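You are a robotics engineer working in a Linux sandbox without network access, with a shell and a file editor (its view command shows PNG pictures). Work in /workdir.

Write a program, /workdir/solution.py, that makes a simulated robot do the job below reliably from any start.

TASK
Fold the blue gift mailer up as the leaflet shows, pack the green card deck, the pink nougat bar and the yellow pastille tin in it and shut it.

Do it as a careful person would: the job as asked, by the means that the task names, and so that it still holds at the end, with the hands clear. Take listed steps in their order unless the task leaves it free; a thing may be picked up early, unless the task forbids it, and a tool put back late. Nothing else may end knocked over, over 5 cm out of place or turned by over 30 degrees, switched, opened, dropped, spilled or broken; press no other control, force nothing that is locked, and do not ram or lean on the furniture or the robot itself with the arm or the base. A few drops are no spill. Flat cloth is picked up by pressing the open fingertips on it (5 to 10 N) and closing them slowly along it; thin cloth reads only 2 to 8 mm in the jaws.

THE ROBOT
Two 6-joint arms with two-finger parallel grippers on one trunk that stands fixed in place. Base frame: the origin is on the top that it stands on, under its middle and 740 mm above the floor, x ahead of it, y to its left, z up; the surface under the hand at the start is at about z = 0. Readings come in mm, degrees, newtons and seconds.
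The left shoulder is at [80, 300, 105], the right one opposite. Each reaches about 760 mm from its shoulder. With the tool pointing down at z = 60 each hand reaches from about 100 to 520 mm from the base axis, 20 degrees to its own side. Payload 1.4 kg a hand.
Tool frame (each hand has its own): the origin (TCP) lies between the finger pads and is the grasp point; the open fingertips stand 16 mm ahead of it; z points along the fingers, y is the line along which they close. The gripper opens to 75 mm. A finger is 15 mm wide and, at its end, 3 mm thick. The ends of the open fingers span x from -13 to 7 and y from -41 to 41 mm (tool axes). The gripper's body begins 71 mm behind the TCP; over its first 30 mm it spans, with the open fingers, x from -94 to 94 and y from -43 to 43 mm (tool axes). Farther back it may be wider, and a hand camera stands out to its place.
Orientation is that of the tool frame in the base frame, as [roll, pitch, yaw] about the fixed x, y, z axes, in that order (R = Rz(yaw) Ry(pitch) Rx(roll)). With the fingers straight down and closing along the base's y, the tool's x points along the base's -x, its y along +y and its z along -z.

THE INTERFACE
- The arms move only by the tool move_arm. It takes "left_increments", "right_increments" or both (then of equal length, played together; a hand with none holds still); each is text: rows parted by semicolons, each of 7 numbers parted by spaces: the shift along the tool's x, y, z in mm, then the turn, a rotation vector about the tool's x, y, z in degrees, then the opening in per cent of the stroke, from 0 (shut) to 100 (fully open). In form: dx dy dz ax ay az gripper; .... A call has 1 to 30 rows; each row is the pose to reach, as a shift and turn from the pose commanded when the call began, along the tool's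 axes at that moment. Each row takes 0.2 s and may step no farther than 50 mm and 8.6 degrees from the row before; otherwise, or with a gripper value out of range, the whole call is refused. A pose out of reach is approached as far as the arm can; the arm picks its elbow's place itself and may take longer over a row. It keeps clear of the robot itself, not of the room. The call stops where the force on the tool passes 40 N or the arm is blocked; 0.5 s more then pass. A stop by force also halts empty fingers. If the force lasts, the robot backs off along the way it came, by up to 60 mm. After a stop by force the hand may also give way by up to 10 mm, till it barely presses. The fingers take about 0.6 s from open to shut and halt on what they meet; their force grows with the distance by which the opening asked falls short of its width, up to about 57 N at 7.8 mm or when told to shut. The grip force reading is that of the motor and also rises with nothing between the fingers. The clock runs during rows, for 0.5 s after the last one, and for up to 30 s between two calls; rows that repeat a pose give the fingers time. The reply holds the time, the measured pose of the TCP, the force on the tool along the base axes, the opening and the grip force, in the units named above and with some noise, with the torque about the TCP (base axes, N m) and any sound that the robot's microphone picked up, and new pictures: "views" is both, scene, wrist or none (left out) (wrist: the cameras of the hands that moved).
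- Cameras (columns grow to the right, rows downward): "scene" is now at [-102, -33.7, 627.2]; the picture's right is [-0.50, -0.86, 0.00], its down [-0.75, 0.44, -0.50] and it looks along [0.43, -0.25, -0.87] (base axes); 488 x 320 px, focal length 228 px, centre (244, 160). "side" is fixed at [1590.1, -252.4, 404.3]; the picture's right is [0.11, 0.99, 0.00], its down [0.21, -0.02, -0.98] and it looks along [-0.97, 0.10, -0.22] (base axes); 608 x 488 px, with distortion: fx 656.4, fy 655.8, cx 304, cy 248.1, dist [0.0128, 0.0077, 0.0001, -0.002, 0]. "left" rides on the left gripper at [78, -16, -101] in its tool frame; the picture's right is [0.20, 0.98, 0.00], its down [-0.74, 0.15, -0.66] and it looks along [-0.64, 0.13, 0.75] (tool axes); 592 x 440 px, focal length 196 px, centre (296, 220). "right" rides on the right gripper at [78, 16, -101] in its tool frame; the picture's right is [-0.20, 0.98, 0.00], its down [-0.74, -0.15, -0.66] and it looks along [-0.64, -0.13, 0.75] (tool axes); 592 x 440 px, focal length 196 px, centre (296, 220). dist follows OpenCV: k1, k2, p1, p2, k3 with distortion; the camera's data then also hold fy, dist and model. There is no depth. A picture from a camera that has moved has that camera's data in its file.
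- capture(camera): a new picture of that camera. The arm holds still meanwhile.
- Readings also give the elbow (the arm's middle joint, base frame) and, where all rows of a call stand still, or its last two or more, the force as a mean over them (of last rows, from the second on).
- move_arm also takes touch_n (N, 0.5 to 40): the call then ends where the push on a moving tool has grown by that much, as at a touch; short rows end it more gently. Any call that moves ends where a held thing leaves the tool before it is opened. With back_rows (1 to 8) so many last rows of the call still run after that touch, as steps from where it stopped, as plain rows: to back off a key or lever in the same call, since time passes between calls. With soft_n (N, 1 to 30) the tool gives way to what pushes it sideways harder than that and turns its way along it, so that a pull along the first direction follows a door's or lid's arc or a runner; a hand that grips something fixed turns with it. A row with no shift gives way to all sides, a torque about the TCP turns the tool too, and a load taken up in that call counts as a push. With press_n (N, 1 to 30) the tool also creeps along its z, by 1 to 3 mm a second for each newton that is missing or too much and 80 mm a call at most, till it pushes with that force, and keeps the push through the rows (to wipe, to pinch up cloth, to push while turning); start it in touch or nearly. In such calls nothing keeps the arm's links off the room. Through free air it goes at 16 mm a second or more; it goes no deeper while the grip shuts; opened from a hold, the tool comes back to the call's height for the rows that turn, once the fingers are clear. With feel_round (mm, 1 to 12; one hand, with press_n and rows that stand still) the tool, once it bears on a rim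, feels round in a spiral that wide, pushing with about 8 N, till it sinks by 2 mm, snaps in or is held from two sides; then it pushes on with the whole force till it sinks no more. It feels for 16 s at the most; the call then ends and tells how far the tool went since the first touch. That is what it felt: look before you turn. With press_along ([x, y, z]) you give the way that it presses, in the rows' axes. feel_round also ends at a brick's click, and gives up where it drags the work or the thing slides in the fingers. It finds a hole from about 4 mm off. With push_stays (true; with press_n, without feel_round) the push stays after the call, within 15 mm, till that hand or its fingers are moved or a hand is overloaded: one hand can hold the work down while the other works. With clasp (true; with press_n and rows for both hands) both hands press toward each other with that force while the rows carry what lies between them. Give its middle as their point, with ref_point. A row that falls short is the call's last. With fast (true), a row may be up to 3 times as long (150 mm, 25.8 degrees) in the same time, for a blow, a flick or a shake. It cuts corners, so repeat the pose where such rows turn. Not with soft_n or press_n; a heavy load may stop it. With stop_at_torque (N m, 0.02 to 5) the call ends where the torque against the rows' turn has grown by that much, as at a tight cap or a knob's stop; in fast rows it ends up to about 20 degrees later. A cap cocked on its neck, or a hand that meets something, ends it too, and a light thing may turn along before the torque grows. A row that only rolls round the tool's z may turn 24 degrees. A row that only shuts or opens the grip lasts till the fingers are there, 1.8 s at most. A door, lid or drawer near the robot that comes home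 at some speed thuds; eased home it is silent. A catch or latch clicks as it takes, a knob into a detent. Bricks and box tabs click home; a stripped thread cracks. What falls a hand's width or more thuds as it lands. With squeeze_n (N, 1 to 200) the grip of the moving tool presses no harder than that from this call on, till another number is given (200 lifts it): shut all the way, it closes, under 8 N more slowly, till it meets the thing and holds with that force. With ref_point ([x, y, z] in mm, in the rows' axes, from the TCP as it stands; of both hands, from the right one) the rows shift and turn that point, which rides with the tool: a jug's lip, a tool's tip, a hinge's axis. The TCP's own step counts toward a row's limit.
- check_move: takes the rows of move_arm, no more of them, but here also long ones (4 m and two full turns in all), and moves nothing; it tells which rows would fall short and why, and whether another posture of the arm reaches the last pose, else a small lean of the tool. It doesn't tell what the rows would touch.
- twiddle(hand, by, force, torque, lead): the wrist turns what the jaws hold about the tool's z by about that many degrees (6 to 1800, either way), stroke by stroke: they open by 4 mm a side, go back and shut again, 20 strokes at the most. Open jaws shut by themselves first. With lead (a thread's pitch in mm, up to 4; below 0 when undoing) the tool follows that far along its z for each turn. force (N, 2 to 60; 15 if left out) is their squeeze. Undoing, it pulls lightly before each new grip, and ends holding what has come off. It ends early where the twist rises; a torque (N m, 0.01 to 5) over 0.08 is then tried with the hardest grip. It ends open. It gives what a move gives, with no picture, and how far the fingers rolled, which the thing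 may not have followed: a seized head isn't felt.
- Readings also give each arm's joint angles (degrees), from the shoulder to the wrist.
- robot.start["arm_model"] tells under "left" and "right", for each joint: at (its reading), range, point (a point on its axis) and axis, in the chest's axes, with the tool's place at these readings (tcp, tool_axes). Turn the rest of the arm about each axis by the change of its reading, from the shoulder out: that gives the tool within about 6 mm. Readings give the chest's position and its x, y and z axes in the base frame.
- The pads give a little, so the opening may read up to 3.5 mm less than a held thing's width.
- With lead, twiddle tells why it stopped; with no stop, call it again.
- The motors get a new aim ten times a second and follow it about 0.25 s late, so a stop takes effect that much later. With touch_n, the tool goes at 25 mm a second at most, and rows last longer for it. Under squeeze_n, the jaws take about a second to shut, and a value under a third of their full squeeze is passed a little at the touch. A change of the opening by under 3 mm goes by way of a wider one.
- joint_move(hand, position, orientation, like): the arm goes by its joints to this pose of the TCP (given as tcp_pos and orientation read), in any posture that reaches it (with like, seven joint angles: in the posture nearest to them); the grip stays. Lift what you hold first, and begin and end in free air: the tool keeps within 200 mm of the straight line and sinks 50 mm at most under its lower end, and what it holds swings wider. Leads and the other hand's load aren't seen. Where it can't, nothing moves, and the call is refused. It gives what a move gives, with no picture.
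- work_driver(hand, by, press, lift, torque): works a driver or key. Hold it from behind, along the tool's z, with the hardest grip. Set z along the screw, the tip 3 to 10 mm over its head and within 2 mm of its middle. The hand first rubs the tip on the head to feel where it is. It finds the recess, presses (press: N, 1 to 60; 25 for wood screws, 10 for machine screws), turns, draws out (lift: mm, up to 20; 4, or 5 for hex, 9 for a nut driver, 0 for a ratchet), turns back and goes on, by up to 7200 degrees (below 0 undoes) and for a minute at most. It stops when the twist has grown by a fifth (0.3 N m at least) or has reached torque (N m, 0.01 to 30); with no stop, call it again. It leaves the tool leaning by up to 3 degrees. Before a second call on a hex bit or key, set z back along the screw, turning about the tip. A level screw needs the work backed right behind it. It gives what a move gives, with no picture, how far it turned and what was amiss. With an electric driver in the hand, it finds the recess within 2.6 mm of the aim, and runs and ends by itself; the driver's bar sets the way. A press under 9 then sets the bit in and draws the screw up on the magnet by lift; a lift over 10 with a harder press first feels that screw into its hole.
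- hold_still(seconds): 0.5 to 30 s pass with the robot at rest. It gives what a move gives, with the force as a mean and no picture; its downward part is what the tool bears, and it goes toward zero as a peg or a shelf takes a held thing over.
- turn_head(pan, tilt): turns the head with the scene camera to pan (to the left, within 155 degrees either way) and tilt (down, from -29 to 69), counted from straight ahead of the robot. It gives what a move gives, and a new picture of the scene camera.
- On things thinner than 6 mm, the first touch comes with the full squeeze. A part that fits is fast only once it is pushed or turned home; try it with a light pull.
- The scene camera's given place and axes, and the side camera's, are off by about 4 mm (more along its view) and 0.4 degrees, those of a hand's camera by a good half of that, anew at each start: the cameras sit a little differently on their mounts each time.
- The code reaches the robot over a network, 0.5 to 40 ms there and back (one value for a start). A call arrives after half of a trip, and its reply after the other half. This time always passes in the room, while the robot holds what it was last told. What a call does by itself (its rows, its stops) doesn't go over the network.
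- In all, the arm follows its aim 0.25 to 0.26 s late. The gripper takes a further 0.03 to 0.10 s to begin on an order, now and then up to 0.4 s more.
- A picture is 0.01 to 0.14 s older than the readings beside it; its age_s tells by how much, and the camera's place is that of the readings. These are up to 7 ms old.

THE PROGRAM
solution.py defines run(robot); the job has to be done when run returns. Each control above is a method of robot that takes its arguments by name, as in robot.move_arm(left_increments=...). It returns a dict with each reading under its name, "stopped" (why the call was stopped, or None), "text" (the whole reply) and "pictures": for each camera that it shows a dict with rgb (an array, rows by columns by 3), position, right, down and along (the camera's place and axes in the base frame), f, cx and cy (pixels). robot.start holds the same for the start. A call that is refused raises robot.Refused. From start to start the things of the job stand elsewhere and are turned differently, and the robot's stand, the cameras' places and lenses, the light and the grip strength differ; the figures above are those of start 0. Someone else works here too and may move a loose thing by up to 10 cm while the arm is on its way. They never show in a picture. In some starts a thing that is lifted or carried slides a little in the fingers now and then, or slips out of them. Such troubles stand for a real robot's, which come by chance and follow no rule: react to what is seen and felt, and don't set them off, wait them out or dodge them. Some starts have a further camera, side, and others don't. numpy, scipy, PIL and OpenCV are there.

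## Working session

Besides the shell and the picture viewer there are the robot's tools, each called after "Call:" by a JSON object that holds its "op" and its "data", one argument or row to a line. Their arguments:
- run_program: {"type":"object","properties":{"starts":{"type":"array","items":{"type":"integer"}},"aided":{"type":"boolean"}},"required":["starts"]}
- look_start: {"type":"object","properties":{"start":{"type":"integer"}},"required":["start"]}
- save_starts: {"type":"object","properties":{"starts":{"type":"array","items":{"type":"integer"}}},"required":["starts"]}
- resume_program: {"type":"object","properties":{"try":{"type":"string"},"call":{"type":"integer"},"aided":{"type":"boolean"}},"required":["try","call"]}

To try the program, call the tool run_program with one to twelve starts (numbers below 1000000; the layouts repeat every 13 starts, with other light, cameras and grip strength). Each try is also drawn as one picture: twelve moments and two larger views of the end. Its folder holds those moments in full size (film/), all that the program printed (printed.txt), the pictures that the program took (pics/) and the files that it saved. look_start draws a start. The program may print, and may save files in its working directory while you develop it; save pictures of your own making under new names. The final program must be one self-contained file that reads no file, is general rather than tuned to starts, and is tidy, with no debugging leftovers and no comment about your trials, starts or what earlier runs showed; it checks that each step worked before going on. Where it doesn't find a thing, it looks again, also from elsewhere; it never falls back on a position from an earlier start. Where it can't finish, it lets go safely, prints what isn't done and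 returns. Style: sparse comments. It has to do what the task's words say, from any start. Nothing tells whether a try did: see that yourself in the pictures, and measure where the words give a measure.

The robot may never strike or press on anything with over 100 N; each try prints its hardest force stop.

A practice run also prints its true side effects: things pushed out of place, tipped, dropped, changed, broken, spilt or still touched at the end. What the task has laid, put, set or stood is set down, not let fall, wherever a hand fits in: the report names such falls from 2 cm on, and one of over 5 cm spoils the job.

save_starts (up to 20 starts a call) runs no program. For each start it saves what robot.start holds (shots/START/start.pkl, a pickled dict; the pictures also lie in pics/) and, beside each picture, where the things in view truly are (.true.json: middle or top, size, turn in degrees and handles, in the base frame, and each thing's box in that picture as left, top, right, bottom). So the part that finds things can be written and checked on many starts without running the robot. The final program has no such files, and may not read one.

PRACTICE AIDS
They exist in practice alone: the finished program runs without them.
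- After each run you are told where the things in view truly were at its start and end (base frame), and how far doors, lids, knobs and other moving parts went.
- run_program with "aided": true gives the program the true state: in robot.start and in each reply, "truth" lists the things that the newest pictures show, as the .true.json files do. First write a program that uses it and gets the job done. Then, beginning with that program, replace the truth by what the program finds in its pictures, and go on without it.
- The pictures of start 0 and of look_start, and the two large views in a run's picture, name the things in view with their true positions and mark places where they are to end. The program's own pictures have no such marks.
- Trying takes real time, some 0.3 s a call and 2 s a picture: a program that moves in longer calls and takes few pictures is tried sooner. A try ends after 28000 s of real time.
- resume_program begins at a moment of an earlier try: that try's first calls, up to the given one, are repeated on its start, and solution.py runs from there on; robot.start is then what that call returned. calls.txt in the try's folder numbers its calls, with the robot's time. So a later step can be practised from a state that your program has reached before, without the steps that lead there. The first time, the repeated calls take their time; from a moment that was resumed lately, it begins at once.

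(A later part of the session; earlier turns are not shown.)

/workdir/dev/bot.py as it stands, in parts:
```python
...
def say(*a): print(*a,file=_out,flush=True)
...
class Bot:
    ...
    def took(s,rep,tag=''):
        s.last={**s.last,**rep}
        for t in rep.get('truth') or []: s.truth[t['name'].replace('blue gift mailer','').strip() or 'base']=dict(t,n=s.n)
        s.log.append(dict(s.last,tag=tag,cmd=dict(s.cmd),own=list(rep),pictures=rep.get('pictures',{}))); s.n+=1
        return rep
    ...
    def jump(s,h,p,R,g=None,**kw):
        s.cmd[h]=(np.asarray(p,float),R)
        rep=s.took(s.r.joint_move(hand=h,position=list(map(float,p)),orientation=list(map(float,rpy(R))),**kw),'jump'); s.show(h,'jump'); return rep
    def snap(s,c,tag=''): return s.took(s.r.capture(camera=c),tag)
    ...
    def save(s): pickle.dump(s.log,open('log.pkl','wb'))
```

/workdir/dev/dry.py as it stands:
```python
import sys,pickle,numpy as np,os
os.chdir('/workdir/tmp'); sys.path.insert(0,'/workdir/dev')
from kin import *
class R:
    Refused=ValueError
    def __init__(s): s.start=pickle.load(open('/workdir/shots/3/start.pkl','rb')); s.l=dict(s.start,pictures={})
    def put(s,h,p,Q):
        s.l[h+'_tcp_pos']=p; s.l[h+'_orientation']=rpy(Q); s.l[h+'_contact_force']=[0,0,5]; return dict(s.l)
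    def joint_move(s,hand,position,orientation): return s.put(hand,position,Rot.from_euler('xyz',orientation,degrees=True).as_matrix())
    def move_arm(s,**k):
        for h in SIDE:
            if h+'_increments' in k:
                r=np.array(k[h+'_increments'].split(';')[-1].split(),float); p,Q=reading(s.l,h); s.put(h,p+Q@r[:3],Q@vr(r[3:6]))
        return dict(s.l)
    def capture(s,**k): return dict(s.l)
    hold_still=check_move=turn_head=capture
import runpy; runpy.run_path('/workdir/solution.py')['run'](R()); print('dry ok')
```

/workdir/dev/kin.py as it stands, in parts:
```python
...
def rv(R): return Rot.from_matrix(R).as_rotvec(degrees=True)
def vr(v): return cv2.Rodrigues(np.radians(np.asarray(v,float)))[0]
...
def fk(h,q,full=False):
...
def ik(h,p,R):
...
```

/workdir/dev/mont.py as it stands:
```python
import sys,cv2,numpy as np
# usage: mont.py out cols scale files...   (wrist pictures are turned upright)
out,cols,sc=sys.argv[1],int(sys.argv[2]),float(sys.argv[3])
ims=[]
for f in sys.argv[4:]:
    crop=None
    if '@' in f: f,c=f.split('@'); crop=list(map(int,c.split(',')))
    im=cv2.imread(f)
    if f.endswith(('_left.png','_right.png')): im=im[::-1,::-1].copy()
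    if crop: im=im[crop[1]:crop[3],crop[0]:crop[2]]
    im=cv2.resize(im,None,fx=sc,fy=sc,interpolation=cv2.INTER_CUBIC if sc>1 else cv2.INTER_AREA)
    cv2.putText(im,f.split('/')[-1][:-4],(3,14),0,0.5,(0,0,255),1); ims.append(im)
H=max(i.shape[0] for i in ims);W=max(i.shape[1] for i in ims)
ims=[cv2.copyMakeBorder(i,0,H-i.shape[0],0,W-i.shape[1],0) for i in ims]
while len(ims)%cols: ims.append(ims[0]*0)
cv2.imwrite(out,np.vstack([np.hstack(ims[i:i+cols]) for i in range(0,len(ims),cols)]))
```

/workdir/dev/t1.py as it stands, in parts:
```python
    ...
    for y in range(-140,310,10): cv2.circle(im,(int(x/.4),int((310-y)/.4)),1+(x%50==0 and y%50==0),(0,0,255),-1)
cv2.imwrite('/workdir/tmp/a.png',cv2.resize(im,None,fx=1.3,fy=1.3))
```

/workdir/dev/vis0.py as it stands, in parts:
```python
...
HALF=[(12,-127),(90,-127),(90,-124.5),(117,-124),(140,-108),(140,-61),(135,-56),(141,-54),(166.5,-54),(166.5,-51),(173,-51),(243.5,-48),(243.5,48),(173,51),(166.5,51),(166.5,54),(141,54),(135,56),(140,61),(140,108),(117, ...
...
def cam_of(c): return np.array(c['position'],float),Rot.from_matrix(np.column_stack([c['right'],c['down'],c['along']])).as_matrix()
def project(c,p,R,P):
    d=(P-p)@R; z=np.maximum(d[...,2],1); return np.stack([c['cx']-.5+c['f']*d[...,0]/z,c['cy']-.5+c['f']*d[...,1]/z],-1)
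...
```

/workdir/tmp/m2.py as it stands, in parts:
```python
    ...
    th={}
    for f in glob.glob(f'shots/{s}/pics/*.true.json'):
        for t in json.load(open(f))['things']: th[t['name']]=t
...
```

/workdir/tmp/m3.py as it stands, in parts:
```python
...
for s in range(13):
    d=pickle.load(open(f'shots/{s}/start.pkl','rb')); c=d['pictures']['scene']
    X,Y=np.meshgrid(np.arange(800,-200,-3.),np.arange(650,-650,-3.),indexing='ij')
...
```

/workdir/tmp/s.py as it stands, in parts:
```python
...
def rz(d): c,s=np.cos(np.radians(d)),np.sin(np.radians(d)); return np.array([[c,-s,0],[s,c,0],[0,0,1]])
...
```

View /workdir/runs/009_start3/film.png

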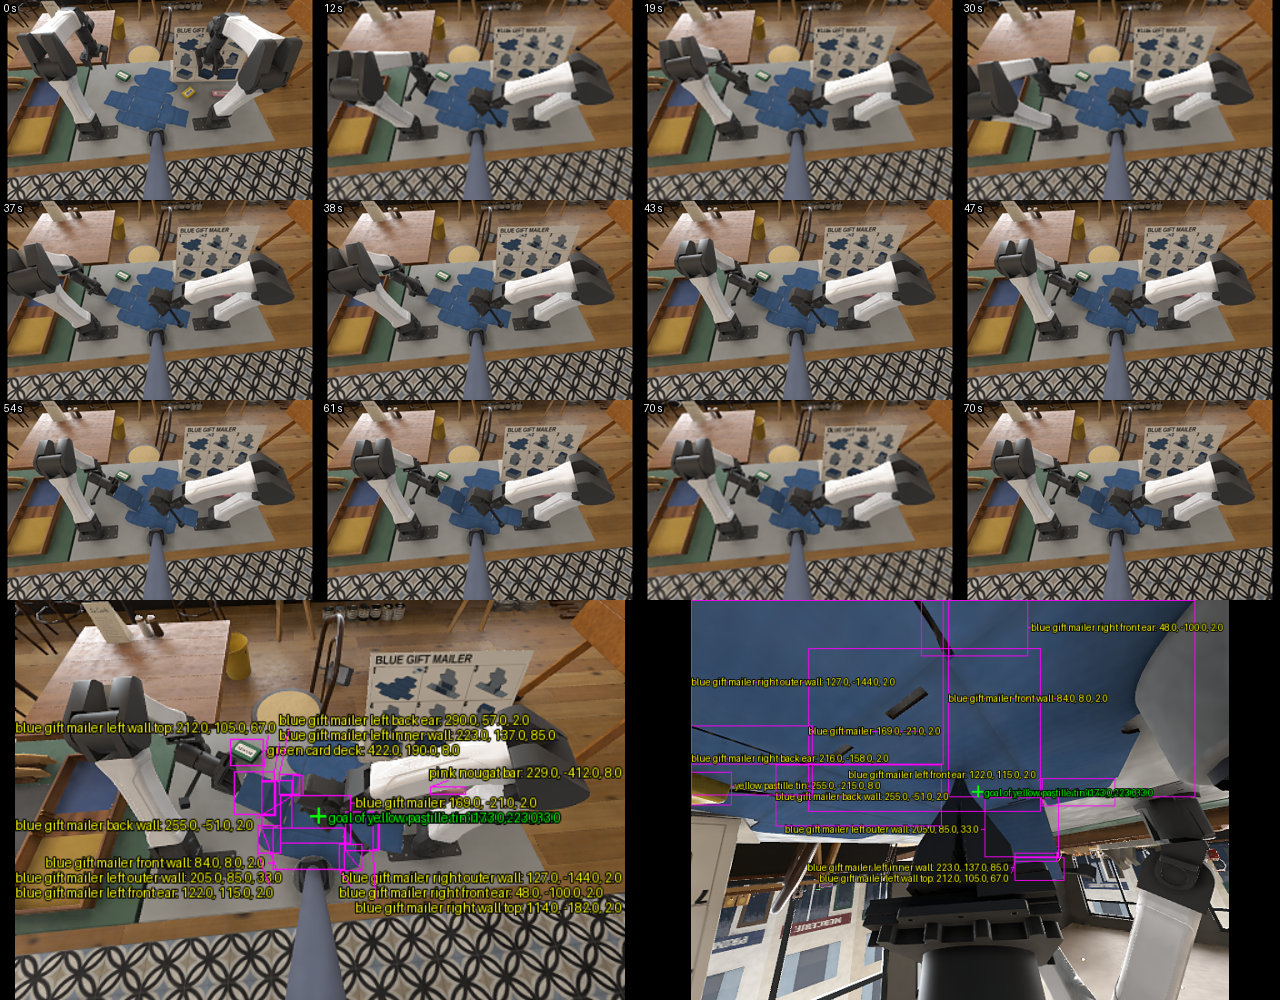

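```bash
cd /workdir && cat > tmp/lay.py <<'E'
import pickle,json,glob,sys,numpy as np,cv2
sys.path.insert(0,'dev')
from vis0 import *
ims=[]
S=4.0
xs=np.arange(760,-260,-S); ys=np.arange(640,-640,-S)
G=np.stack([*np.meshgrid(xs,ys,indexing='ij'),np.zeros((len(xs),len(ys)))],-1)
px=lambda P:np.stack([(640-P[...,1])/S,(760-P[...,0])/S],-1).round().astype(np.int32)
for s in [1,2,3,4,6,9,10,11,0,5,7,8,12]:
    st=pickle.load(open(f'shots/{s}/start.pkl','rb')); c=st['pictures']['scene']
    u=project(c,*cam_of(c),G).astype(np.float32); im=cv2.remap(c['rgb'][...,::-1].copy(),u[...,0],u[...,1],1)
    T={}
    for f in glob.glob(f'shots/{s}/pics/*.true.json'):
        for t in json.load(open(f))['things']: T[t['name']]=t
    o=[]
    for n,t in T.items():
        if 'centre' in t and 'size' in t:
            B=np.array([[1,1,0],[1,-1,0],[-1,-1,0],[-1,1,0]])*np.array(t['size'])/2@rz(t['yaw']).T+t['centre']
            cv2.polylines(im,[px(B)],True,(0,0,255) if 'leaf' in n else (0,255,255),1); o.append((n.split()[-1],*map(int,t['centre'][:2]),int(t['yaw'])))
    print(s,o)
    H=np.array([(x,y,0) for x,y in HALF]+[(-x,y,0) for x,y in HALF[::-1]])@rz(-90).T+[220,40,0]
    cv2.polylines(im,[px(H)],True,(0,255,0),1)
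    for p in([60,300,0],[60,-300,0],[0,0,0]): cv2.circle(im,tuple(px(np.array(p,float))),4,(255,0,255),-1)
    cv2.putText(im,str(s),(3,18),0,.7,(0,0,255),2); ims.append(im)
while len(ims)%5: ims.append(ims[0]*0)
cv2.imwrite('tmp/a.png',np.vstack([np.hstack(ims[i:i+5]) for i in range(0,len(ims),5)]))
E
python tmp/lay.py
```

```text
1 [('mailer', 204, 161, -116), ('deck', 165, 418, -43), ('bar', 259, -103, 157), ('tin', 199, -248, -22), ('leaflet', 438, -273, -89)]
2 [('mailer', 138, 109, -103), ('deck', 327, 320, 88), ('bar', 215, -153, -93), ('tin', 241, -318, -44), ('leaflet', 434, -320, -90)]
3 [('mailer', 184, 52, -112), ('deck', 422, 190, 55), ('bar', 229, -412, 85), ('tin', 254, -214, 125), ('leaflet', 428, -342, -94)]
4 [('mailer', 137, 129, -70), ('deck', 243, 428, -38), ('bar', 67, -133, -150), ('tin', 231, -175, -99), ('leaflet', 390, -204, -89)]
6 [('mailer', 138, 33, -98), ('deck', 321, 248, 161), ('bar', 253, -231, -38), ('tin', 183, -369, -122), ('leaflet', 434, -370, -90)]
9 [('mailer', 160, 92, -107), ('deck', 360, 268, 113), ('bar', 252, -257, -119), ('tin', 203, -416, -38), ('leaflet', 442, -349, -90)]
10 [('mailer', 131, 122, -79), ('deck', 292, 404, -122), ('bar', 246, -290, 50), ('tin', 66, -162, -97), ('leaflet', 432, -257, -88)]
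11 [('mailer', 185, 198, -91), ('deck', 435, 529, 139), ('bar', 271, -62, -112), ('tin', 122, -116, 124), ('leaflet', 428, -171, -91)]
0 [('mailer', 360, -104, 152), ('deck', 375, -514, 117), ('bar', 83, -114, 102), ('tin', 129, 108, 101)]
5 [('mailer', 385, -266, 123), ('deck', 439, -570, -36), ('bar', 117, -105, -119), ('tin', 157, 43, 11)]
7 [('mailer', 397, -223, 145), ('deck', 390, -536, 82), ('bar', 107, -98, 75), ('tin', 108, 66, -43)]
8 [('mailer', 405, -198, 119), ('deck', 295, -547, -46), ('bar', 98, -78, -85), ('tin', 191, 125, 93)]
12 [('mailer', 407, -212, 111), ('deck', 445, -538, -100), ('bar', 96, -104, -167), ('tin', 235, 76, 101)]
```

View /workdir/tmp/a.png

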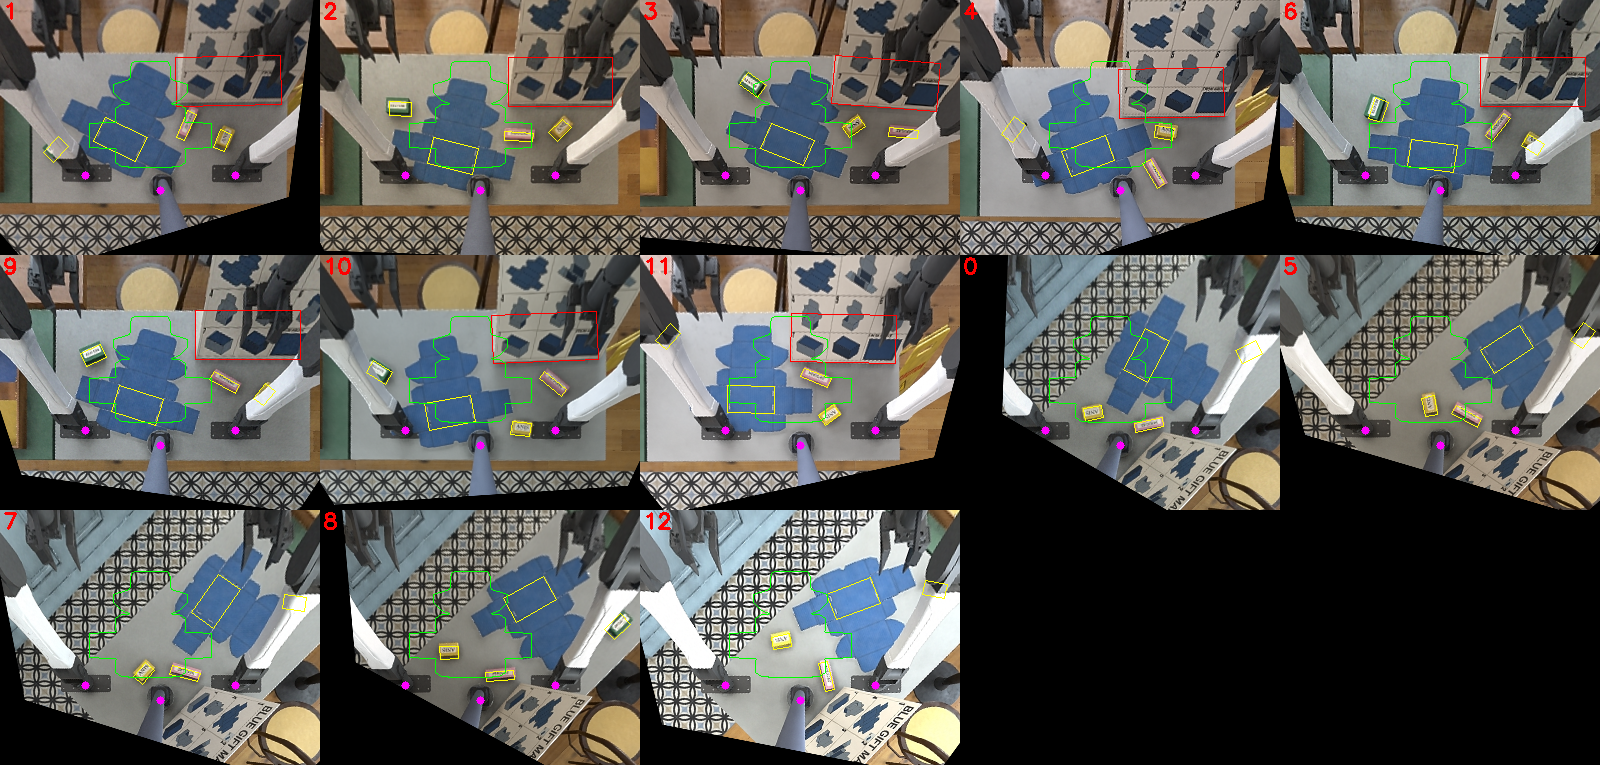

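```bash
cd /workdir && ls runs/009_start3/pics | grep png | tr '\n' ' '; ls runs/003_start3/pics | grep png | tr '\n' ' '; python dev/mont.py tmp/a.png 2 1.2 runs/009_start3/pics/023_left.png $(ls runs/003_start3/pics/*right.png | sed -n 5p) runs/011_start3/pics/056_scene.png shots/5/pics/000_right.png; cat dev/e2.py; python -c "
import pickle
s=pickle.load(open('shots/3/start.pkl','rb')); print(s.keys()); print({k:v for k,v in s['pictures']['left'].items() if k!='rgb'}); print(s['arm_model']['left'])
L=pickle.load(open('runs/009_start3/log.pkl','rb')); print(L[23]['text']); print(L[23]['own'])"
```

```text
000_left.png 000_right.png 000_scene.png 000_side.png 012_left.png 013_left.png 014_left.png 015_left.png 026_left.png 028_left.png 029_left.png 030_left.png 031_scene.png 032_scene.png 033_scene.png 034_scene.png 035_scene.png 037_scene.png 038_scene.png 039_scene.png 040_scene.png 041_side.png 042_scene.png 045_scene.png 000_left.png 000_right.png 000_scene.png 000_side.png 003_left.png 005_left.png 006_left.png 007_left.png 009_left.png 010_left.png 012_left.png 013_left.png 015_left.png 016_left.png 018_left.png 019_left.png 021_left.png 022_left.png 025_right.png 027_right.png 028_right.png 030_right.png 031_right.png 033_right.png 034_right.png 035_right.png 037_right.png 038_right.png 040_right.png 041_right.png 043_right.png 044_right.png 050_left.png 053_left.png def run(robot):
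    b=Bot(robot); rng=np.random.default_rng(0)
    park={'left':([300,400,150],DOWN),'right':([230,-400,130],DOWN)}
    try:
        for h in SIDE: b.jump(h,*park[h])
        for h in SIDE:
            k=0
            while k<14:
                p=np.array([rng.uniform(170,300),rng.uniform(-20,170),rng.uniform(45,120)])
                az=np.degrees(np.arctan2(p[1]-300*SIDE[h],p[0]-60))
                R=rz(az)@ry(rng.uniform(-35,25))@rx(rng.uniform(-25,25))@DOWN@rz(rng.uniform(-70,70))
                q,m=ik(h,p,R)
                if m<4: continue
                c=p+R@[78,0,-101]; d=R@unit([-.3,0,.95]); g=c-d*c[2]/d[2]
                if np.hypot(g[0]-240,g[1]-30)>90: continue
                b.swing(h,p,R,g=[100,0,50][k%3],views='wrist',tag='cal'); k+=1
            b.swing(h,*park[h])
        Rl=frame([0,-.9,-.45],[1,0,0])
        b.swing('left',[220,60,130],Rl,g=100)
        for yaw,g in((0,0),(90,0),(180,0),(90,100),(0,100)):
            R=rz(yaw)@DOWN
            b.swing('right',np.array([220,-80,40])+R@[30,0,0],R,g=g); b.snap('left','hand')
        b.snap('side')
    finally: b.save()
dict_keys(['stopped', 'text', 'clock', 'left_tcp_pos', 'left_orientation', 'left_contact_force', 'left_wrist_torque', 'left_opening', 'left_grip_force', 'left_joint angles', 'left_elbow', 'right_tcp_pos', 'right_orientation', 'right_contact_force', 'right_wrist_torque', 'right_opening', 'right_grip_force', 'right_joint angles', 'right_elbow', 'chest position', 'chest axes', 'head pan, tilt', 'pictures', 'arm_model'])
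{'position': array([321.8, 282.3, 219.4]), 'right': array([-0.2066,  0.9784, -0.0021]), 'down': array([0.7356, 0.1567, 0.659 ]), 'along': array([ 0.6451,  0.1346, -0.7521]), 'f': 195.9, 'cx': 296.0, 'cy': 220.0, 'age_s': 0.021}
{'at': [0.23, 24.68, 0.0, 75.44, 79.68, 89.92, 0.36], 'range': [[-148.0, 173.0], [-88.0, 118.0], [0.0, 0.0], [2.0, 175.0], [-88.0, 88.0], [2.0, 178.0], [-118.0, 118.0]], 'point': [[60.0, 300.0, -40.9], [80.0, 299.9, 0.0], [80.0, 299.9, 0.0], [190.2, 299.5, 239.9], [442.0, 298.4, 256.0], [481.7, 298.3, 182.1], [442.4, 298.4, 146.7]], 'axis': [[0.0, 0.0, -1.0], [0.004, 1.0, 0.0], [0.0, 0.0, 0.0], [0.004, 1.0, 0.0], [0.004, 1.0, 0.0], [1.0, -0.004, 0.0037], [-0.0037, 0.0014, 1.0]], 'slides': [False, False, False, False, False, False, False], 'tcp': [398.8, 298.1, 15.5], 'tool_axes': [[-1.0, -0.0022, -0.0037], [-0.0022, 1.0, -0.0014], [0.0037, -0.0014, -1.0]]}
clock: 30.5
left_tcp_pos: [268.3, 291.8, 21.2]
left_orientation: [167.8, -0.4, -104.5]
left_contact_force: [-1.9, 3.6, 0.4]
left_wrist_torque: [0.0, -0.05, -0.1]
left_opening: 48.4
left_grip_force: 0.3
left_joint angles: [-6.0, 5.2, 0.0, 124.8, 61.5, 93.9, 69.8]
left_elbow: [104.0, 305.0, 368.1]
right_tcp_pos: [161.8, -44.2, 14.3]
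right_orientation: [-178.3, 27.1, -130.2]
right_contact_force: [-4.7, -4.9, 19.3]
right_wrist_torque: [0.03, 0.0, -0.04]
right_opening: 0.0
right_grip_force: 44.8
right_joint angles: [72.2, -6.9, 0.0, 138.5, 23.7, 101.6, 20.2]
right_elbow: [56.0, -311.0, 367.1]
left joints allow a turn about the tool's z of: [200.0, -40.0]
chest position: [0.1, -0.1, 105.1]
chest axes: [[1.0, 0.0, 0.0001], [0.0, 1.0, 0.0], [-0.0001, 0.0, 1.0]]
head pan, tilt: [-4.8, 62.7]
['stopped', 'text', 'clock', 'left_tcp_pos', 'left_orientation', 'left_contact_force', 'left_wrist_torque', 'left_opening', 'left_grip_force', 'left_joint angles', 'left_elbow', 'right_tcp_pos', 'right_orientation', 'right_contact_force', 'right_wrist_torque', 'right_opening', 'right_grip_force', 'right_joint angles', 'right_elbow', "left joints allow a turn about the tool's z of", 'chest position', 'chest axes', 'head pan, tilt', 'truth', 'pictures'][ WARN:0@0.009] global loadsave.cpp:275 findDecoder imread_('runs/009_start3/pics/023_left.png'): can't open/read file: check file path/integrity
Traceback (most recent call last):
  File "/workdir/dev/mont.py", line 9, in <module>
    if f.endswith(('_left.png','_right.png')): im=im[::-1,::-1].copy()
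                                                  ~~^^^^^^^^^^^
TypeError: 'NoneType' object is not subscriptable
```

View /workdir/tmp/a.png

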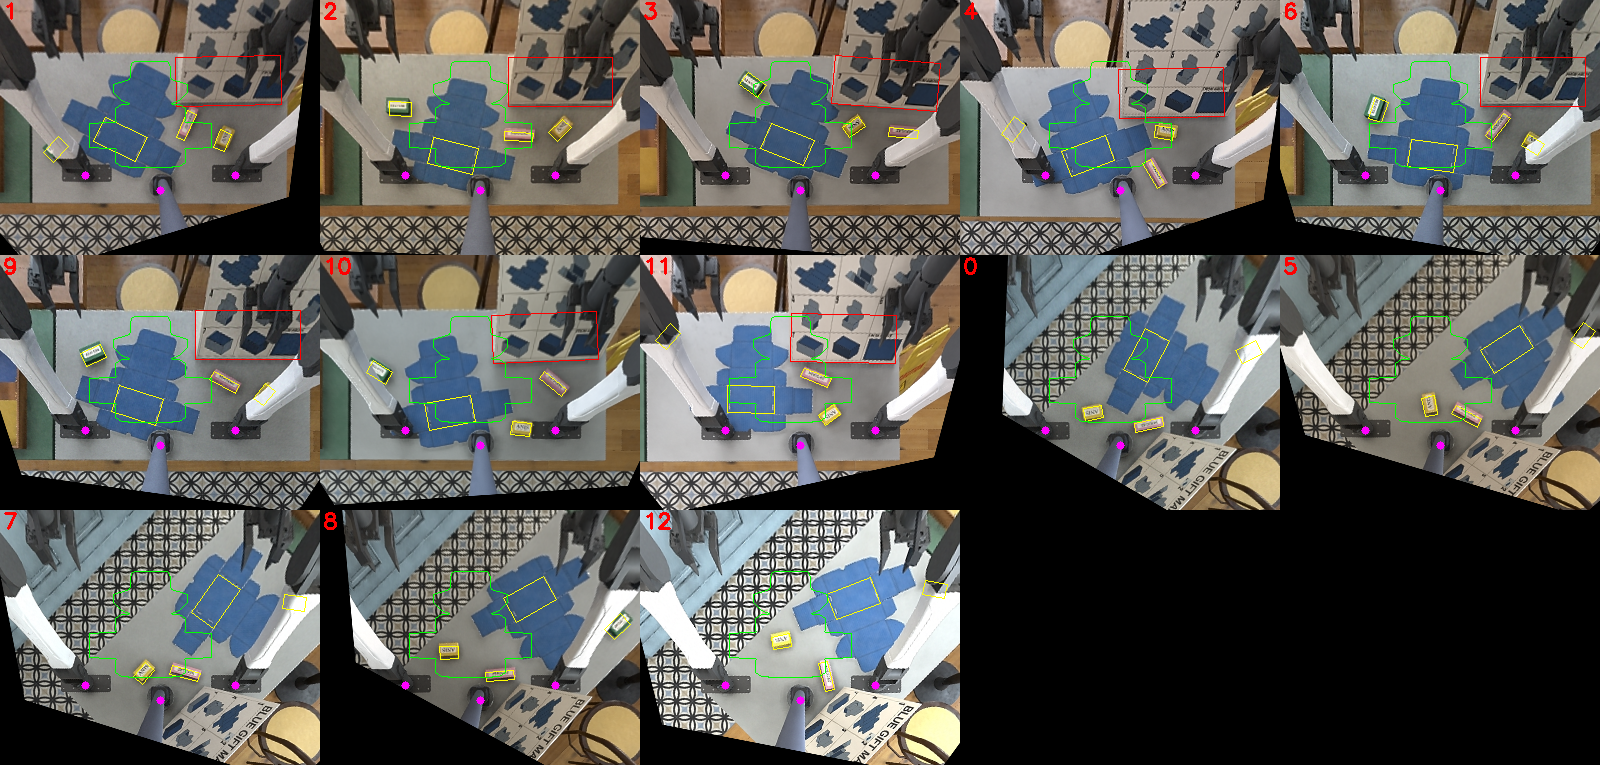

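```bash
cd /workdir && python dev/mont.py tmp/b.png 2 1.15 runs/009_start3/pics/028_left.png runs/003_start3/pics/030_right.png runs/011_start3/pics/056_scene.png shots/5/pics/000_right.png
```

```text
(no output)
```

View /workdir/tmp/b.png

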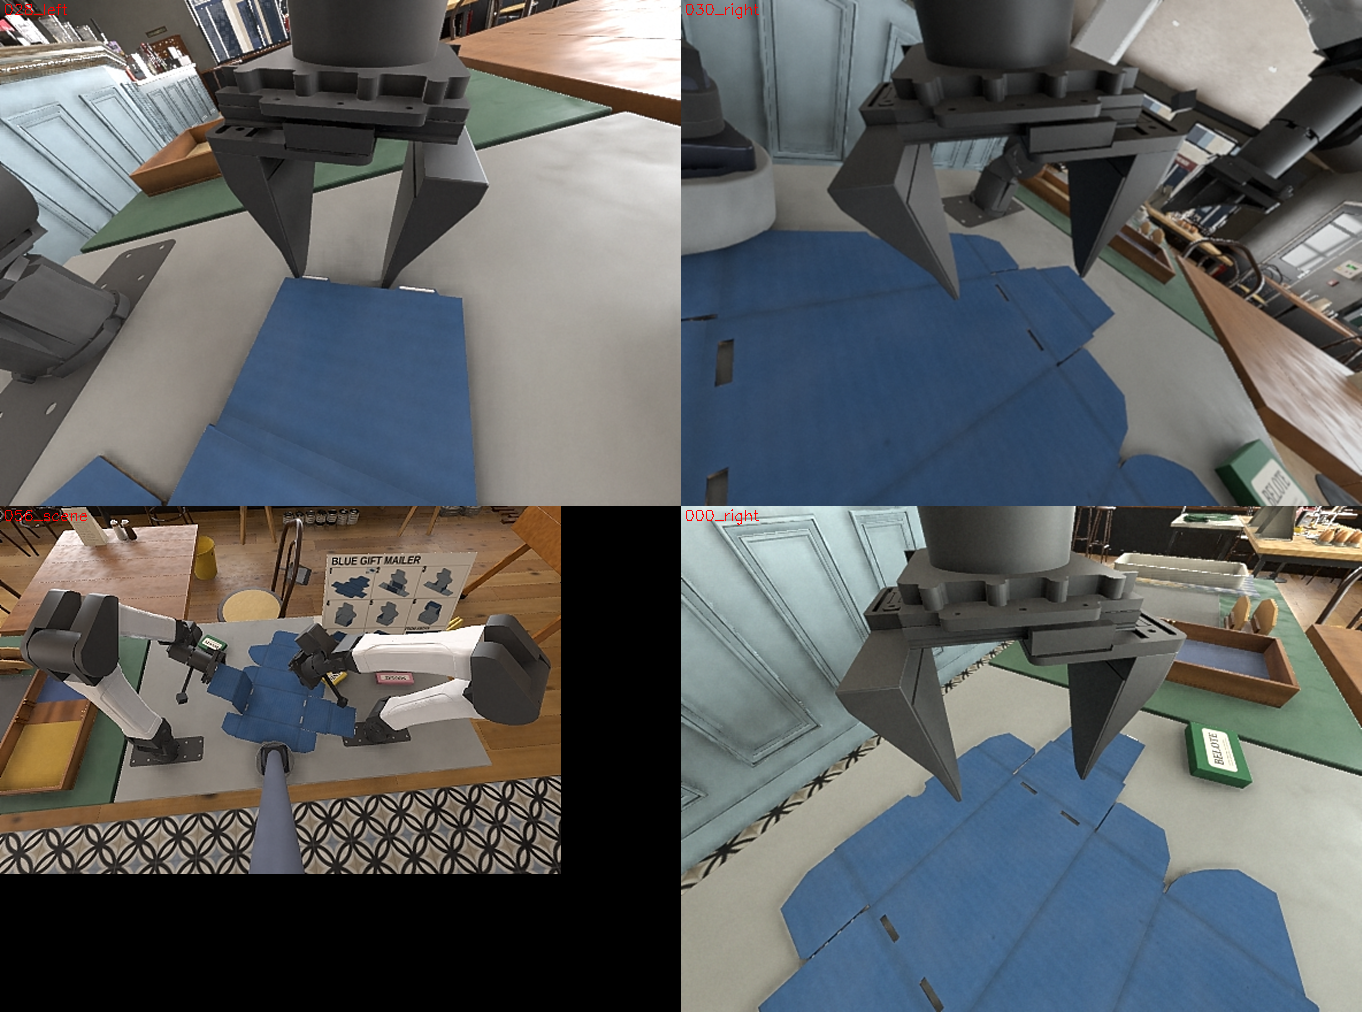

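```bash
cd /workdir && python -c "
import pickle
for i in range(13):
    s=pickle.load(open(f'shots/{i}/start.pkl','rb')); print(i,s['left_tcp_pos'],s['left_orientation'],s['right_tcp_pos'],s['right_orientation'],s['head pan, tilt'])
"
cat > dev/e10.py <<'E'
def run(robot):
    import time
    b=Bot(robot); rng=np.random.default_rng(int(robot.start['pictures']['scene']['f']*10)); D=[]
    def probe(h,p,R):
        c,C=b.cmd[h]
        try: r=robot.check_move(**{h+'_increments':' '.join('%.2f'%x for x in np.r_[C.T@(p-c),rv(C.T@R),b.grip[h]])})
        except robot.Refused as e: r={'text':'REF '+str(e)}
        D.append((h,dict(b.cmd),dict(b.grip),p,R,r['text']))
    try:
        b.took(robot.turn_head(pan=0,tilt=62),'head')
        b.jump('right',*fk('right',[0,-25,115,70,90,0])); b.jump('left',*fk('left',[0,-25,115,70,90,0])); b.snap('scene')
        t=time.time()
        for q0 in([50,-20,130,50,90,0],[50,-20,130,50,90,90],[50,-20,130,50,90,-90]):
            b.jump('right',*fk('right',q0)); n=0
            while n<25:
                p=np.array([rng.uniform(-20,200),rng.uniform(-330,30),rng.uniform(40,220)]); R=vr(rng.normal(0,25,3))@b.cmd['right'][1]
                if ik('right',p,R)[1]>2: probe('right',p,R); n+=1
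        b.jump('right',*fk('right',[0,-25,115,70,90,0]))
        for q0 in([60,-5,115,40,90,0],[60,-5,110,60,90,rng.choice([-90,90])]):
            b.jump('left',*fk('left',q0)); b.jump('right',*fk('right',[35,-20,125,50,90,0])); n=0; b.snap('scene'); b.snap('left'); b.snap('right')
            while n<35:
                p=b.cmd['left'][0]+rng.normal(0,70,3)+[0,20,30]; R=vr(rng.normal(0,20,3))@b.cmd['right'][1]@rz(rng.uniform(-90,90))
                if ik('right',p,R)[1]>2 and p[2]>20: probe('right',p,R); n+=1
        say('secs',time.time()-t)
    finally: b.save(); pickle.dump(D,open('probe.pkl','wb'))
E
cat dev/kin.py dev/bot.py dev/e10.py > solution.py; python dev/dry.py
```

```text
0 [398.2, 298.2, 132.6] [-179.9, 0.0, -179.8] [399.4, -298.4, 116.5] [179.8, 0.4, -179.8] [-30.2, 60.2]
1 [397.4, 298.1, 132.1] [-179.9, -0.1, -179.8] [307.7, -298.0, 130.5] [179.9, 0.1, 179.6] [16.8, 64.0]
2 [397.1, 297.7, 130.9] [-179.8, -0.3, -179.9] [307.5, -298.0, 130.5] [179.9, 0.1, 179.9] [-1.9, 65.2]
3 [398.8, 298.1, 120.5] [-179.9, 0.2, -179.9] [306.5, -298.0, 130.5] [179.9, -0.5, 179.9] [-4.8, 62.7]
4 [398.8, 298.0, 130.6] [-179.9, 0.2, -179.8] [292.5, -376.5, 130.4] [179.9, -0.1, 179.8] [18.2, 64.4]
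5 [397.3, 297.9, 121.9] [-179.8, -0.1, -179.9] [399.1, -298.2, 123.2] [179.7, 0.3, -179.9] [-16.4, 56.1]
6 [398.0, 297.9, 134.5] [-179.9, 0.0, -179.9] [306.8, -298.2, 130.8] [179.8, 0.0, -179.8] [-9.3, 64.3]
7 [397.6, 297.9, 133.2] [-179.8, -0.1, -179.9] [398.3, -299.5, 133.8] [-179.7, 0.1, -179.9] [-17.5, 60.7]
8 [397.5, 297.8, 134.2] [-179.8, -0.1, -179.9] [399.8, -299.0, 113.1] [180.0, 0.3, -179.7] [-28.5, 55.7]
9 [398.5, 298.1, 131.0] [-179.9, 0.1, -179.9] [307.7, -298.1, 130.6] [179.9, 0.2, 179.9] [-7.8, 63.4]
10 [398.4, 297.3, 131.1] [-179.8, 0.1, -179.9] [306.6, -298.2, 130.8] [179.8, -0.2, 179.9] [3.7, 61.9]
11 [398.9, 297.6, 130.9] [-179.8, 0.1, -179.9] [307.9, -298.0, 130.6] [179.8, 0.2, 180.0] [12.0, 61.4]
12 [398.9, 297.4, 122.5] [-179.7, 0.3, -179.9] [398.2, -298.8, 123.2] [179.9, 0.1, -179.9] [-11.0, 64.3]
dry ok
```

Call:
{"op": "run_program", "data": {
  "starts": [4,12,11],
  "aided": true
}}

```text
start 4: the program ran to its end; ended at 15 s after 163 calls; force stops 0; side effects: none; picture: runs/012_start4/film.png
truly, at the start (base frame, mm): blue gift mailer middle [137.0, 129.0, 2.0], turned -70.0 degrees; green card deck middle [243.0, 428.0, 8.0], turned -38.0 degrees; blue gift mailer inside top [141.0, 131.0, 3.0], turned -70.0 degrees; pink nougat bar middle [67.0, -133.0, 8.0], turned -150.0 degrees; yellow pastille tin middle [231.0, -175.0, 8.0], turned -99.0 degrees; blue gift mailer tuck flap middle [386.0, 219.0, 2.0], turned to -0.0 degrees (shut 90.0, open 0.0); blue gift mailer left lid wing middle [268.0, 293.0, 2.0], turned to 0.0 degrees (shut 90.0, open 0.0); blue gift mailer lid middle [306.0, 190.0, 2.0], turned to -0.0 degrees (shut 90.0, open 0.0); mailer leaflet middle [390.0, -204.0, 133.0], turned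 -89.0 degrees; blue gift mailer right lid wing middle [342.0, 88.0, 2.0], turned to 0.0 degrees (shut 90.0, open 0.0); blue gift mailer left back ear middle [182.0, 267.0, 2.0], turned to 0.0 degrees (shut 90.0, open 0.0); blue gift mailer back wall middle [222.0, 160.0, 2.0], turned to -0.0 degrees (shut 90.0, open 0.0); blue gift mailer right back ear middle [259.0, 52.0, 2.0], turned to 0.0 degrees (shut 90.0, open 0.0); blue gift mailer left outer wall middle [93.0, 252.0, 2.0], turned to -0.0 degrees (shut 90.0, open 0.0); blue gift mailer left wall top middle [79.0, 289.0, 2.0], turned to 0.0 degrees (shut 90.0, open 0.0); blue gift mailer right inner wall middle [208.0, -67.0, 2.0], turned to 0.0 degrees (shut 90.0, open 0.0)
truly, at the end (base frame, mm): blue gift mailer middle [137.0, 129.0, 2.0], turned -70.0 degrees; green card deck middle [243.0, 428.0, 8.0], turned -38.0 degrees; blue gift mailer inside top [141.0, 131.0, 3.0], turned -70.0 degrees; pink nougat bar middle [67.0, -133.0, 8.0], turned -150.0 degrees; yellow pastille tin middle [231.0, -175.0, 8.0], turned -99.0 degrees; blue gift mailer right back ear middle [259.0, 52.0, 2.0], turned to 0.0 degrees (shut 90.0, open 0.0); mailer leaflet middle [390.0, -204.0, 133.0], turned -89.0 degrees; blue gift mailer right inner wall middle [208.0, -67.0, 2.0], turned to 0.0 degrees (shut 90.0, open 0.0); blue gift mailer right lid wing middle [342.0, 88.0, 2.0], turned to 0.0 degrees (shut 90.0, open 0.0); blue gift mailer right outer wall middle [181.0, 7.0, 2.0], turned to -0.0 degrees (shut 90.0, open 0.0); blue gift mailer right wall top middle [195.0, -30.0, 2.0], turned to 0.0 degrees (shut 90.0, open 0.0); blue gift mailer back wall middle [222.0, 160.0, 2.0], turned to -0.0 degrees (shut 90.0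, open 0.0); blue gift mailer lid middle [306.0, 190.0, 2.0], turned to -0.0 degrees (shut 90.0, open 0.0); blue gift mailer right front ear middle [92.0, -8.0, 2.0], turned to -0.0 degrees (shut 90.0, open 0.0); blue gift mailer tuck flap middle [386.0, 219.0, 2.0], turned to -0.0 degrees (shut 90.0, open 0.0); blue gift mailer front wall middle [52.0, 99.0, 2.0], turned to -0.0 degrees (shut 90.0, open 0.0)
truly, parts that move: blue gift mailer tuck flap turns from 90 (shut) to 0 (open) degrees: -0 at the start, -0 to -0 on the way, -0 at the end; blue gift mailer left lid wing turns from 90 (shut) to 0 (open) degrees: 0 at the start, 0 to 0 on the way, 0 at the end; blue gift mailer lid turns from 90 (shut) to 0 (open) degrees: -0 at the start, -0 to -0 on the way, -0 at the end; blue gift mailer right lid wing turns from 90 (shut) to 0 (open) degrees: 0 at the start, 0 to 0 on the way, 0 at the end; blue gift mailer left back ear turns from 90 (shut) to 0 (open) degrees: 0 at the start, 0 to 0 on the way, 0 at the end; blue gift mailer back wall turns from 90 (shut) to 0 (open) degrees: -0 at the start, -0 to -0 on the way, -0 at the end; blue gift mailer right back ear turns from 90 (shut) to 0 (open) degrees: 0 at the start, 0 to 0 on the way, 0 at the end; blue gift mailer left outer wall turns from 90 (shut) to 0 (open) degrees: -0 at the start, -0 to -0 on the way, -0 at the end

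start 12: the program ran to its end; ended at 14 s after 163 calls; force stops 0; side effects: none; picture: runs/012_start12/film.png
truly, at the start (base frame, mm): blue gift mailer middle [407.0, -212.0, 2.0], turned 111.0 degrees; green card deck middle [445.0, -538.0, 8.0], turned -100.0 degrees; blue gift mailer inside top [403.0, -213.0, 3.0], turned 111.0 degrees; pink nougat bar middle [96.0, -104.0, 8.0], turned -167.0 degrees; yellow pastille tin middle [235.0, 76.0, 8.0], turned 101.0 degrees; blue gift mailer left back ear middle [365.0, -350.0, 2.0], turned to 0.0 degrees (shut 90.0, open 0.0); blue gift mailer left outer wall middle [454.0, -333.0, 2.0], turned to -0.0 degrees (shut 90.0, open 0.0); blue gift mailer back wall middle [322.0, -245.0, 2.0], turned to -0.0 degrees (shut 90.0, open 0.0); blue gift mailer left wall top middle [468.0, -370.0, 2.0], turned to 0.0 degrees (shut 90.0, open 0.0); blue gift mailer left front ear middle [531.0, -286.0, 2.0], turned to -0.0 degrees (shut 90.0, open 0.0); blue gift mailer left inner wall middle [482.0, -407.0, 2.0], turned to 0.0 degrees (shut 90.0, open 0.0); blue gift mailer left lid wing middle [279.0, -378.0, 2.0], turned to 0.0 degrees (shut 90.0, open 0.0); blue gift mailer front wall middle [491.0, -179.0, 2.0], turned to -0.0 degrees (shut 90.0, open 0.0); blue gift mailer lid middle [239.0, -277.0, 2.0], turned to -0.0 degrees (shut 90.0, open 0.0); blue gift mailer right back ear middle [282.0, -138.0, 2.0], turned to 0.0 degrees (shut 90.0, open 0.0); blue gift mailer right outer wall middle [360.0, -91.0, 2.0], turned to -0.0 degrees (shut 90.0, open 0.0)
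truly, at the end (base frame, mm): blue gift mailer middle [407.0, -212.0, 2.0], turned 111.0 degrees; green card deck middle [445.0, -538.0, 8.0], turned -100.0 degrees; blue gift mailer inside top [403.0, -213.0, 3.0], turned 111.0 degrees; pink nougat bar middle [96.0, -104.0, 8.0], turned -167.0 degrees; yellow pastille tin middle [235.0, 76.0, 8.0], turned 101.0 degrees; blue gift mailer right back ear middle [282.0, -138.0, 2.0], turned to 0.0 degrees (shut 90.0, open 0.0); blue gift mailer right lid wing middle [201.0, -175.0, 2.0], turned to 0.0 degrees (shut 90.0, open 0.0); blue gift mailer back wall middle [322.0, -245.0, 2.0], turned to -0.0 degrees (shut 90.0, open 0.0); blue gift mailer lid middle [239.0, -277.0, 2.0], turned to -0.0 degrees (shut 90.0, open 0.0); blue gift mailer right outer wall middle [360.0, -91.0, 2.0], turned to -0.0 degrees (shut 90.0, open 0.0); blue gift mailer right inner wall middle [331.0, -17.0, 2.0], turned to 0.0 degrees (shut 90.0, open 0.0); blue gift mailer right wall top middle [345.0, -53.0, 2.0], turned to 0.0 degrees (shut 90.0, open 0.0); blue gift mailer tuck flap middle [160.0, -308.0, 2.0], turned to -0.0 degrees (shut 90.0, open 0.0); blue gift mailer right front ear middle [449.0, -73.0, 2.0], turned to -0.0 degrees (shut 90.0, open 0.0); blue gift mailer left back ear middle [365.0, -350.0, 2.0], turned to 0.0 degrees (shut 90.0, open 0.0); blue gift mailer left lid wing middle [279.0, -378.0, 2.0], turned to 0.0 degrees (shut 90.0, open 0.0)
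truly, parts that move: blue gift mailer left back ear turns from 90 (shut) to 0 (open) degrees: 0 at the start, 0 to 0 on the way, 0 at the end; blue gift mailer left outer wall turns from 90 (shut) to 0 (open) degrees: -0 at the start, -0 to -0 on the way, -0 at the end; blue gift mailer back wall turns from 90 (shut) to 0 (open) degrees: -0 at the start, -0 to -0 on the way, -0 at the end; blue gift mailer left wall top turns from 90 (shut) to 0 (open) degrees: 0 at the start, 0 to 0 on the way, 0 at the end; blue gift mailer left front ear turns from 90 (shut) to 0 (open) degrees: -0 at the start, -0 to -0 on the way, -0 at the end; blue gift mailer left inner wall turns from 90 (shut) to 0 (open) degrees: 0 at the start, 0 to 0 on the way, 0 at the end; blue gift mailer left lid wing turns from 90 (shut) to 0 (open) degrees: 0 at the start, 0 to 0 on the way, 0 at the end; blue gift mailer front wall turns from 90 (shut) to 0 (open) degrees: -0 at the start, -0 to -0 on the way, -0 at the end

start 11: the program ran to its end; ended at 15 s after 163 calls; force stops 0; side effects: none; picture: runs/012_start11/film.png
truly, at the start (base frame, mm): blue gift mailer middle [185.0, 198.0, 2.0], turned -91.0 degrees; green card deck middle [435.0, 529.0, 8.0], turned 139.0 degrees; blue gift mailer inside top [189.0, 198.0, 3.0], turned -91.0 degrees; pink nougat bar middle [271.0, -62.0, 8.0], turned -112.0 degrees; yellow pastille tin middle [122.0, -116.0, 8.0], turned 124.0 degrees; blue gift mailer left lid wing middle [367.0, 303.0, 2.0], turned to 0.0 degrees (shut 90.0, open 0.0); blue gift mailer lid middle [365.0, 194.0, 2.0], turned to -0.0 degrees (shut 90.0, open 0.0); mailer leaflet middle [428.0, -171.0, 133.0], turned -91.0 degrees; blue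 gift mailer tuck flap middle [450.0, 192.0, 2.0], turned to -0.0 degrees (shut 90.0, open 0.0); blue gift mailer left back ear middle [277.0, 310.0, 2.0], turned to 0.0 degrees (shut 90.0, open 0.0); blue gift mailer back wall middle [276.0, 196.0, 2.0], turned to -0.0 degrees (shut 90.0, open 0.0); blue gift mailer left outer wall middle [188.0, 328.0, 2.0], turned to -0.0 degrees (shut 90.0, open 0.0); blue gift mailer right lid wing middle [362.0, 85.0, 2.0], turned to 0.0 degrees (shut 90.0, open 0.0); blue gift mailer left wall top middle [189.0, 368.0, 2.0], turned to 0.0 degrees (shut 90.0, open 0.0); blue gift mailer left inner wall middle [190.0, 407.0, 2.0], turned to 0.0 degrees (shut 90.0, open 0.0); blue gift mailer right back ear middle [272.0, 82.0, 2.0], turned to 0.0 degrees (shut 90.0, open 0.0)
truly, at the end (base frame, mm): blue gift mailer middle [185.0, 198.0, 2.0], turned -91.0 degrees; green card deck middle [435.0, 529.0, 8.0], turned 139.0 degrees; blue gift mailer inside top [189.0, 198.0, 3.0], turned -91.0 degrees; pink nougat bar middle [271.0, -62.0, 8.0], turned -112.0 degrees; yellow pastille tin middle [122.0, -116.0, 8.0], turned 124.0 degrees; blue gift mailer right back ear middle [272.0, 82.0, 2.0], turned to 0.0 degrees (shut 90.0, open 0.0); blue gift mailer right outer wall middle [182.0, 68.0, 2.0], turned to -0.0 degrees (shut 90.0, open 0.0); blue gift mailer right wall top middle [181.0, 28.0, 2.0], turned to 0.0 degrees (shut 90.0, open 0.0); blue gift mailer right inner wall middle [181.0, -11.0, 2.0], turned to 0.0 degrees (shut 90.0, open 0.0); mailer leaflet middle [428.0, -171.0, 133.0], turned -91.0 degrees; blue gift mailer right lid wing middle [362.0, 85.0, 2.0], turned to 0.0 degrees (shut 90.0, open 0.0); blue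 gift mailer back wall middle [276.0, 196.0, 2.0], turned to -0.0 degrees (shut 90.0, open 0.0); blue gift mailer right front ear middle [94.0, 86.0, 2.0], turned to -0.0 degrees (shut 90.0, open 0.0); blue gift mailer lid middle [365.0, 194.0, 2.0], turned to -0.0 degrees (shut 90.0, open 0.0); blue gift mailer front wall middle [95.0, 200.0, 2.0], turned to -0.0 degrees (shut 90.0, open 0.0); blue gift mailer tuck flap middle [450.0, 192.0, 2.0], turned to -0.0 degrees (shut 90.0, open 0.0)
truly, parts that move: blue gift mailer left lid wing turns from 90 (shut) to 0 (open) degrees: 0 at the start, 0 to 0 on the way, 0 at the end; blue gift mailer lid turns from 90 (shut) to 0 (open) degrees: -0 at the start, -0 to -0 on the way, -0 at the end; blue gift mailer tuck flap turns from 90 (shut) to 0 (open) degrees: -0 at the start, -0 to -0 on the way, -0 at the end; blue gift mailer left back ear turns from 90 (shut) to 0 (open) degrees: 0 at the start, 0 to 0 on the way, 0 at the end; blue gift mailer back wall turns from 90 (shut) to 0 (open) degrees: -0 at the start, -0 to -0 on the way, -0 at the end; blue gift mailer left outer wall turns from 90 (shut) to 0 (open) degrees: -0 at the start, -0 to -0 on the way, -0 at the end; blue gift mailer right lid wing turns from 90 (shut) to 0 (open) degrees: 0 at the start, 0 to 0 on the way, 0 at the end; blue gift mailer left wall top turns from 90 (shut) to 0 (open) degrees: 0 at the start, 0 to 0 on the way, 0 at the end
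```

```bash
cd /workdir; ls -l --time-style=full-iso runs/012_*/probe.pkl runs/012_*/film.png | cut -c30-; tail -qn1 runs/012_*/out.txt; python -c "
import pickle,glob,re,collections
C=collections.Counter()
for f in glob.glob('runs/012_*/probe.pkl'):
    for d in pickle.load(open(f,'rb')): C[re.sub(r'-?[\d.]+','#',d[-1])[:330]]+=1
for k,v in C.most_common(8): print(v,repr(k))
"
```

```text
107 1970-01-01 00:00:00.000000000 +0000 runs/012_start11/film.png
014 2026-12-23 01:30:57.152928224 +0000 runs/012_start11/probe.pkl
975 1970-01-01 00:00:00.000000000 +0000 runs/012_start12/film.png
544 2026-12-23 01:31:01.000928387 +0000 runs/012_start12/probe.pkl
499 1970-01-01 00:00:00.000000000 +0000 runs/012_start4/film.png
163 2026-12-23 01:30:57.930300958 +0000 runs/012_start4/probe.pkl
secs 50.659533739089966
secs 54.097660779953
secs 50.15383315086365
194 'every row is in reach'
79 'right hand would fall short: row # (row #: the arm would meet the other arm; short by # mm and # degrees; no clear posture reaches the last pose from here; it does with the tool turned by [#, #, #] degrees about the base axes)'
67 'right hand would fall short: row # (row #: the arm would meet the other arm; short by # mm and # degrees; no clear posture reaches the last pose from here)'
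46 "right hand would fall short: row # (row #: the arm would meet the robot's body; short by # mm and # degrees; no clear posture reaches the last pose from here; it does with the tool turned by [#, #, #] degrees about the base axes)"
34 "right hand would fall short: row # (row #: the arm would meet the robot's body; short by # mm and # degrees; no clear posture reaches the last pose from here)"
12 'right hand would fall short: row # (row #: the arm would meet the other arm; short by # mm and # degrees; another posture of the arm reaches the last pose)'
3 "right hand would fall short: row # (row #: the arm would meet the robot's body; short by # mm and # degrees; another posture of the arm reaches the last pose)"
```

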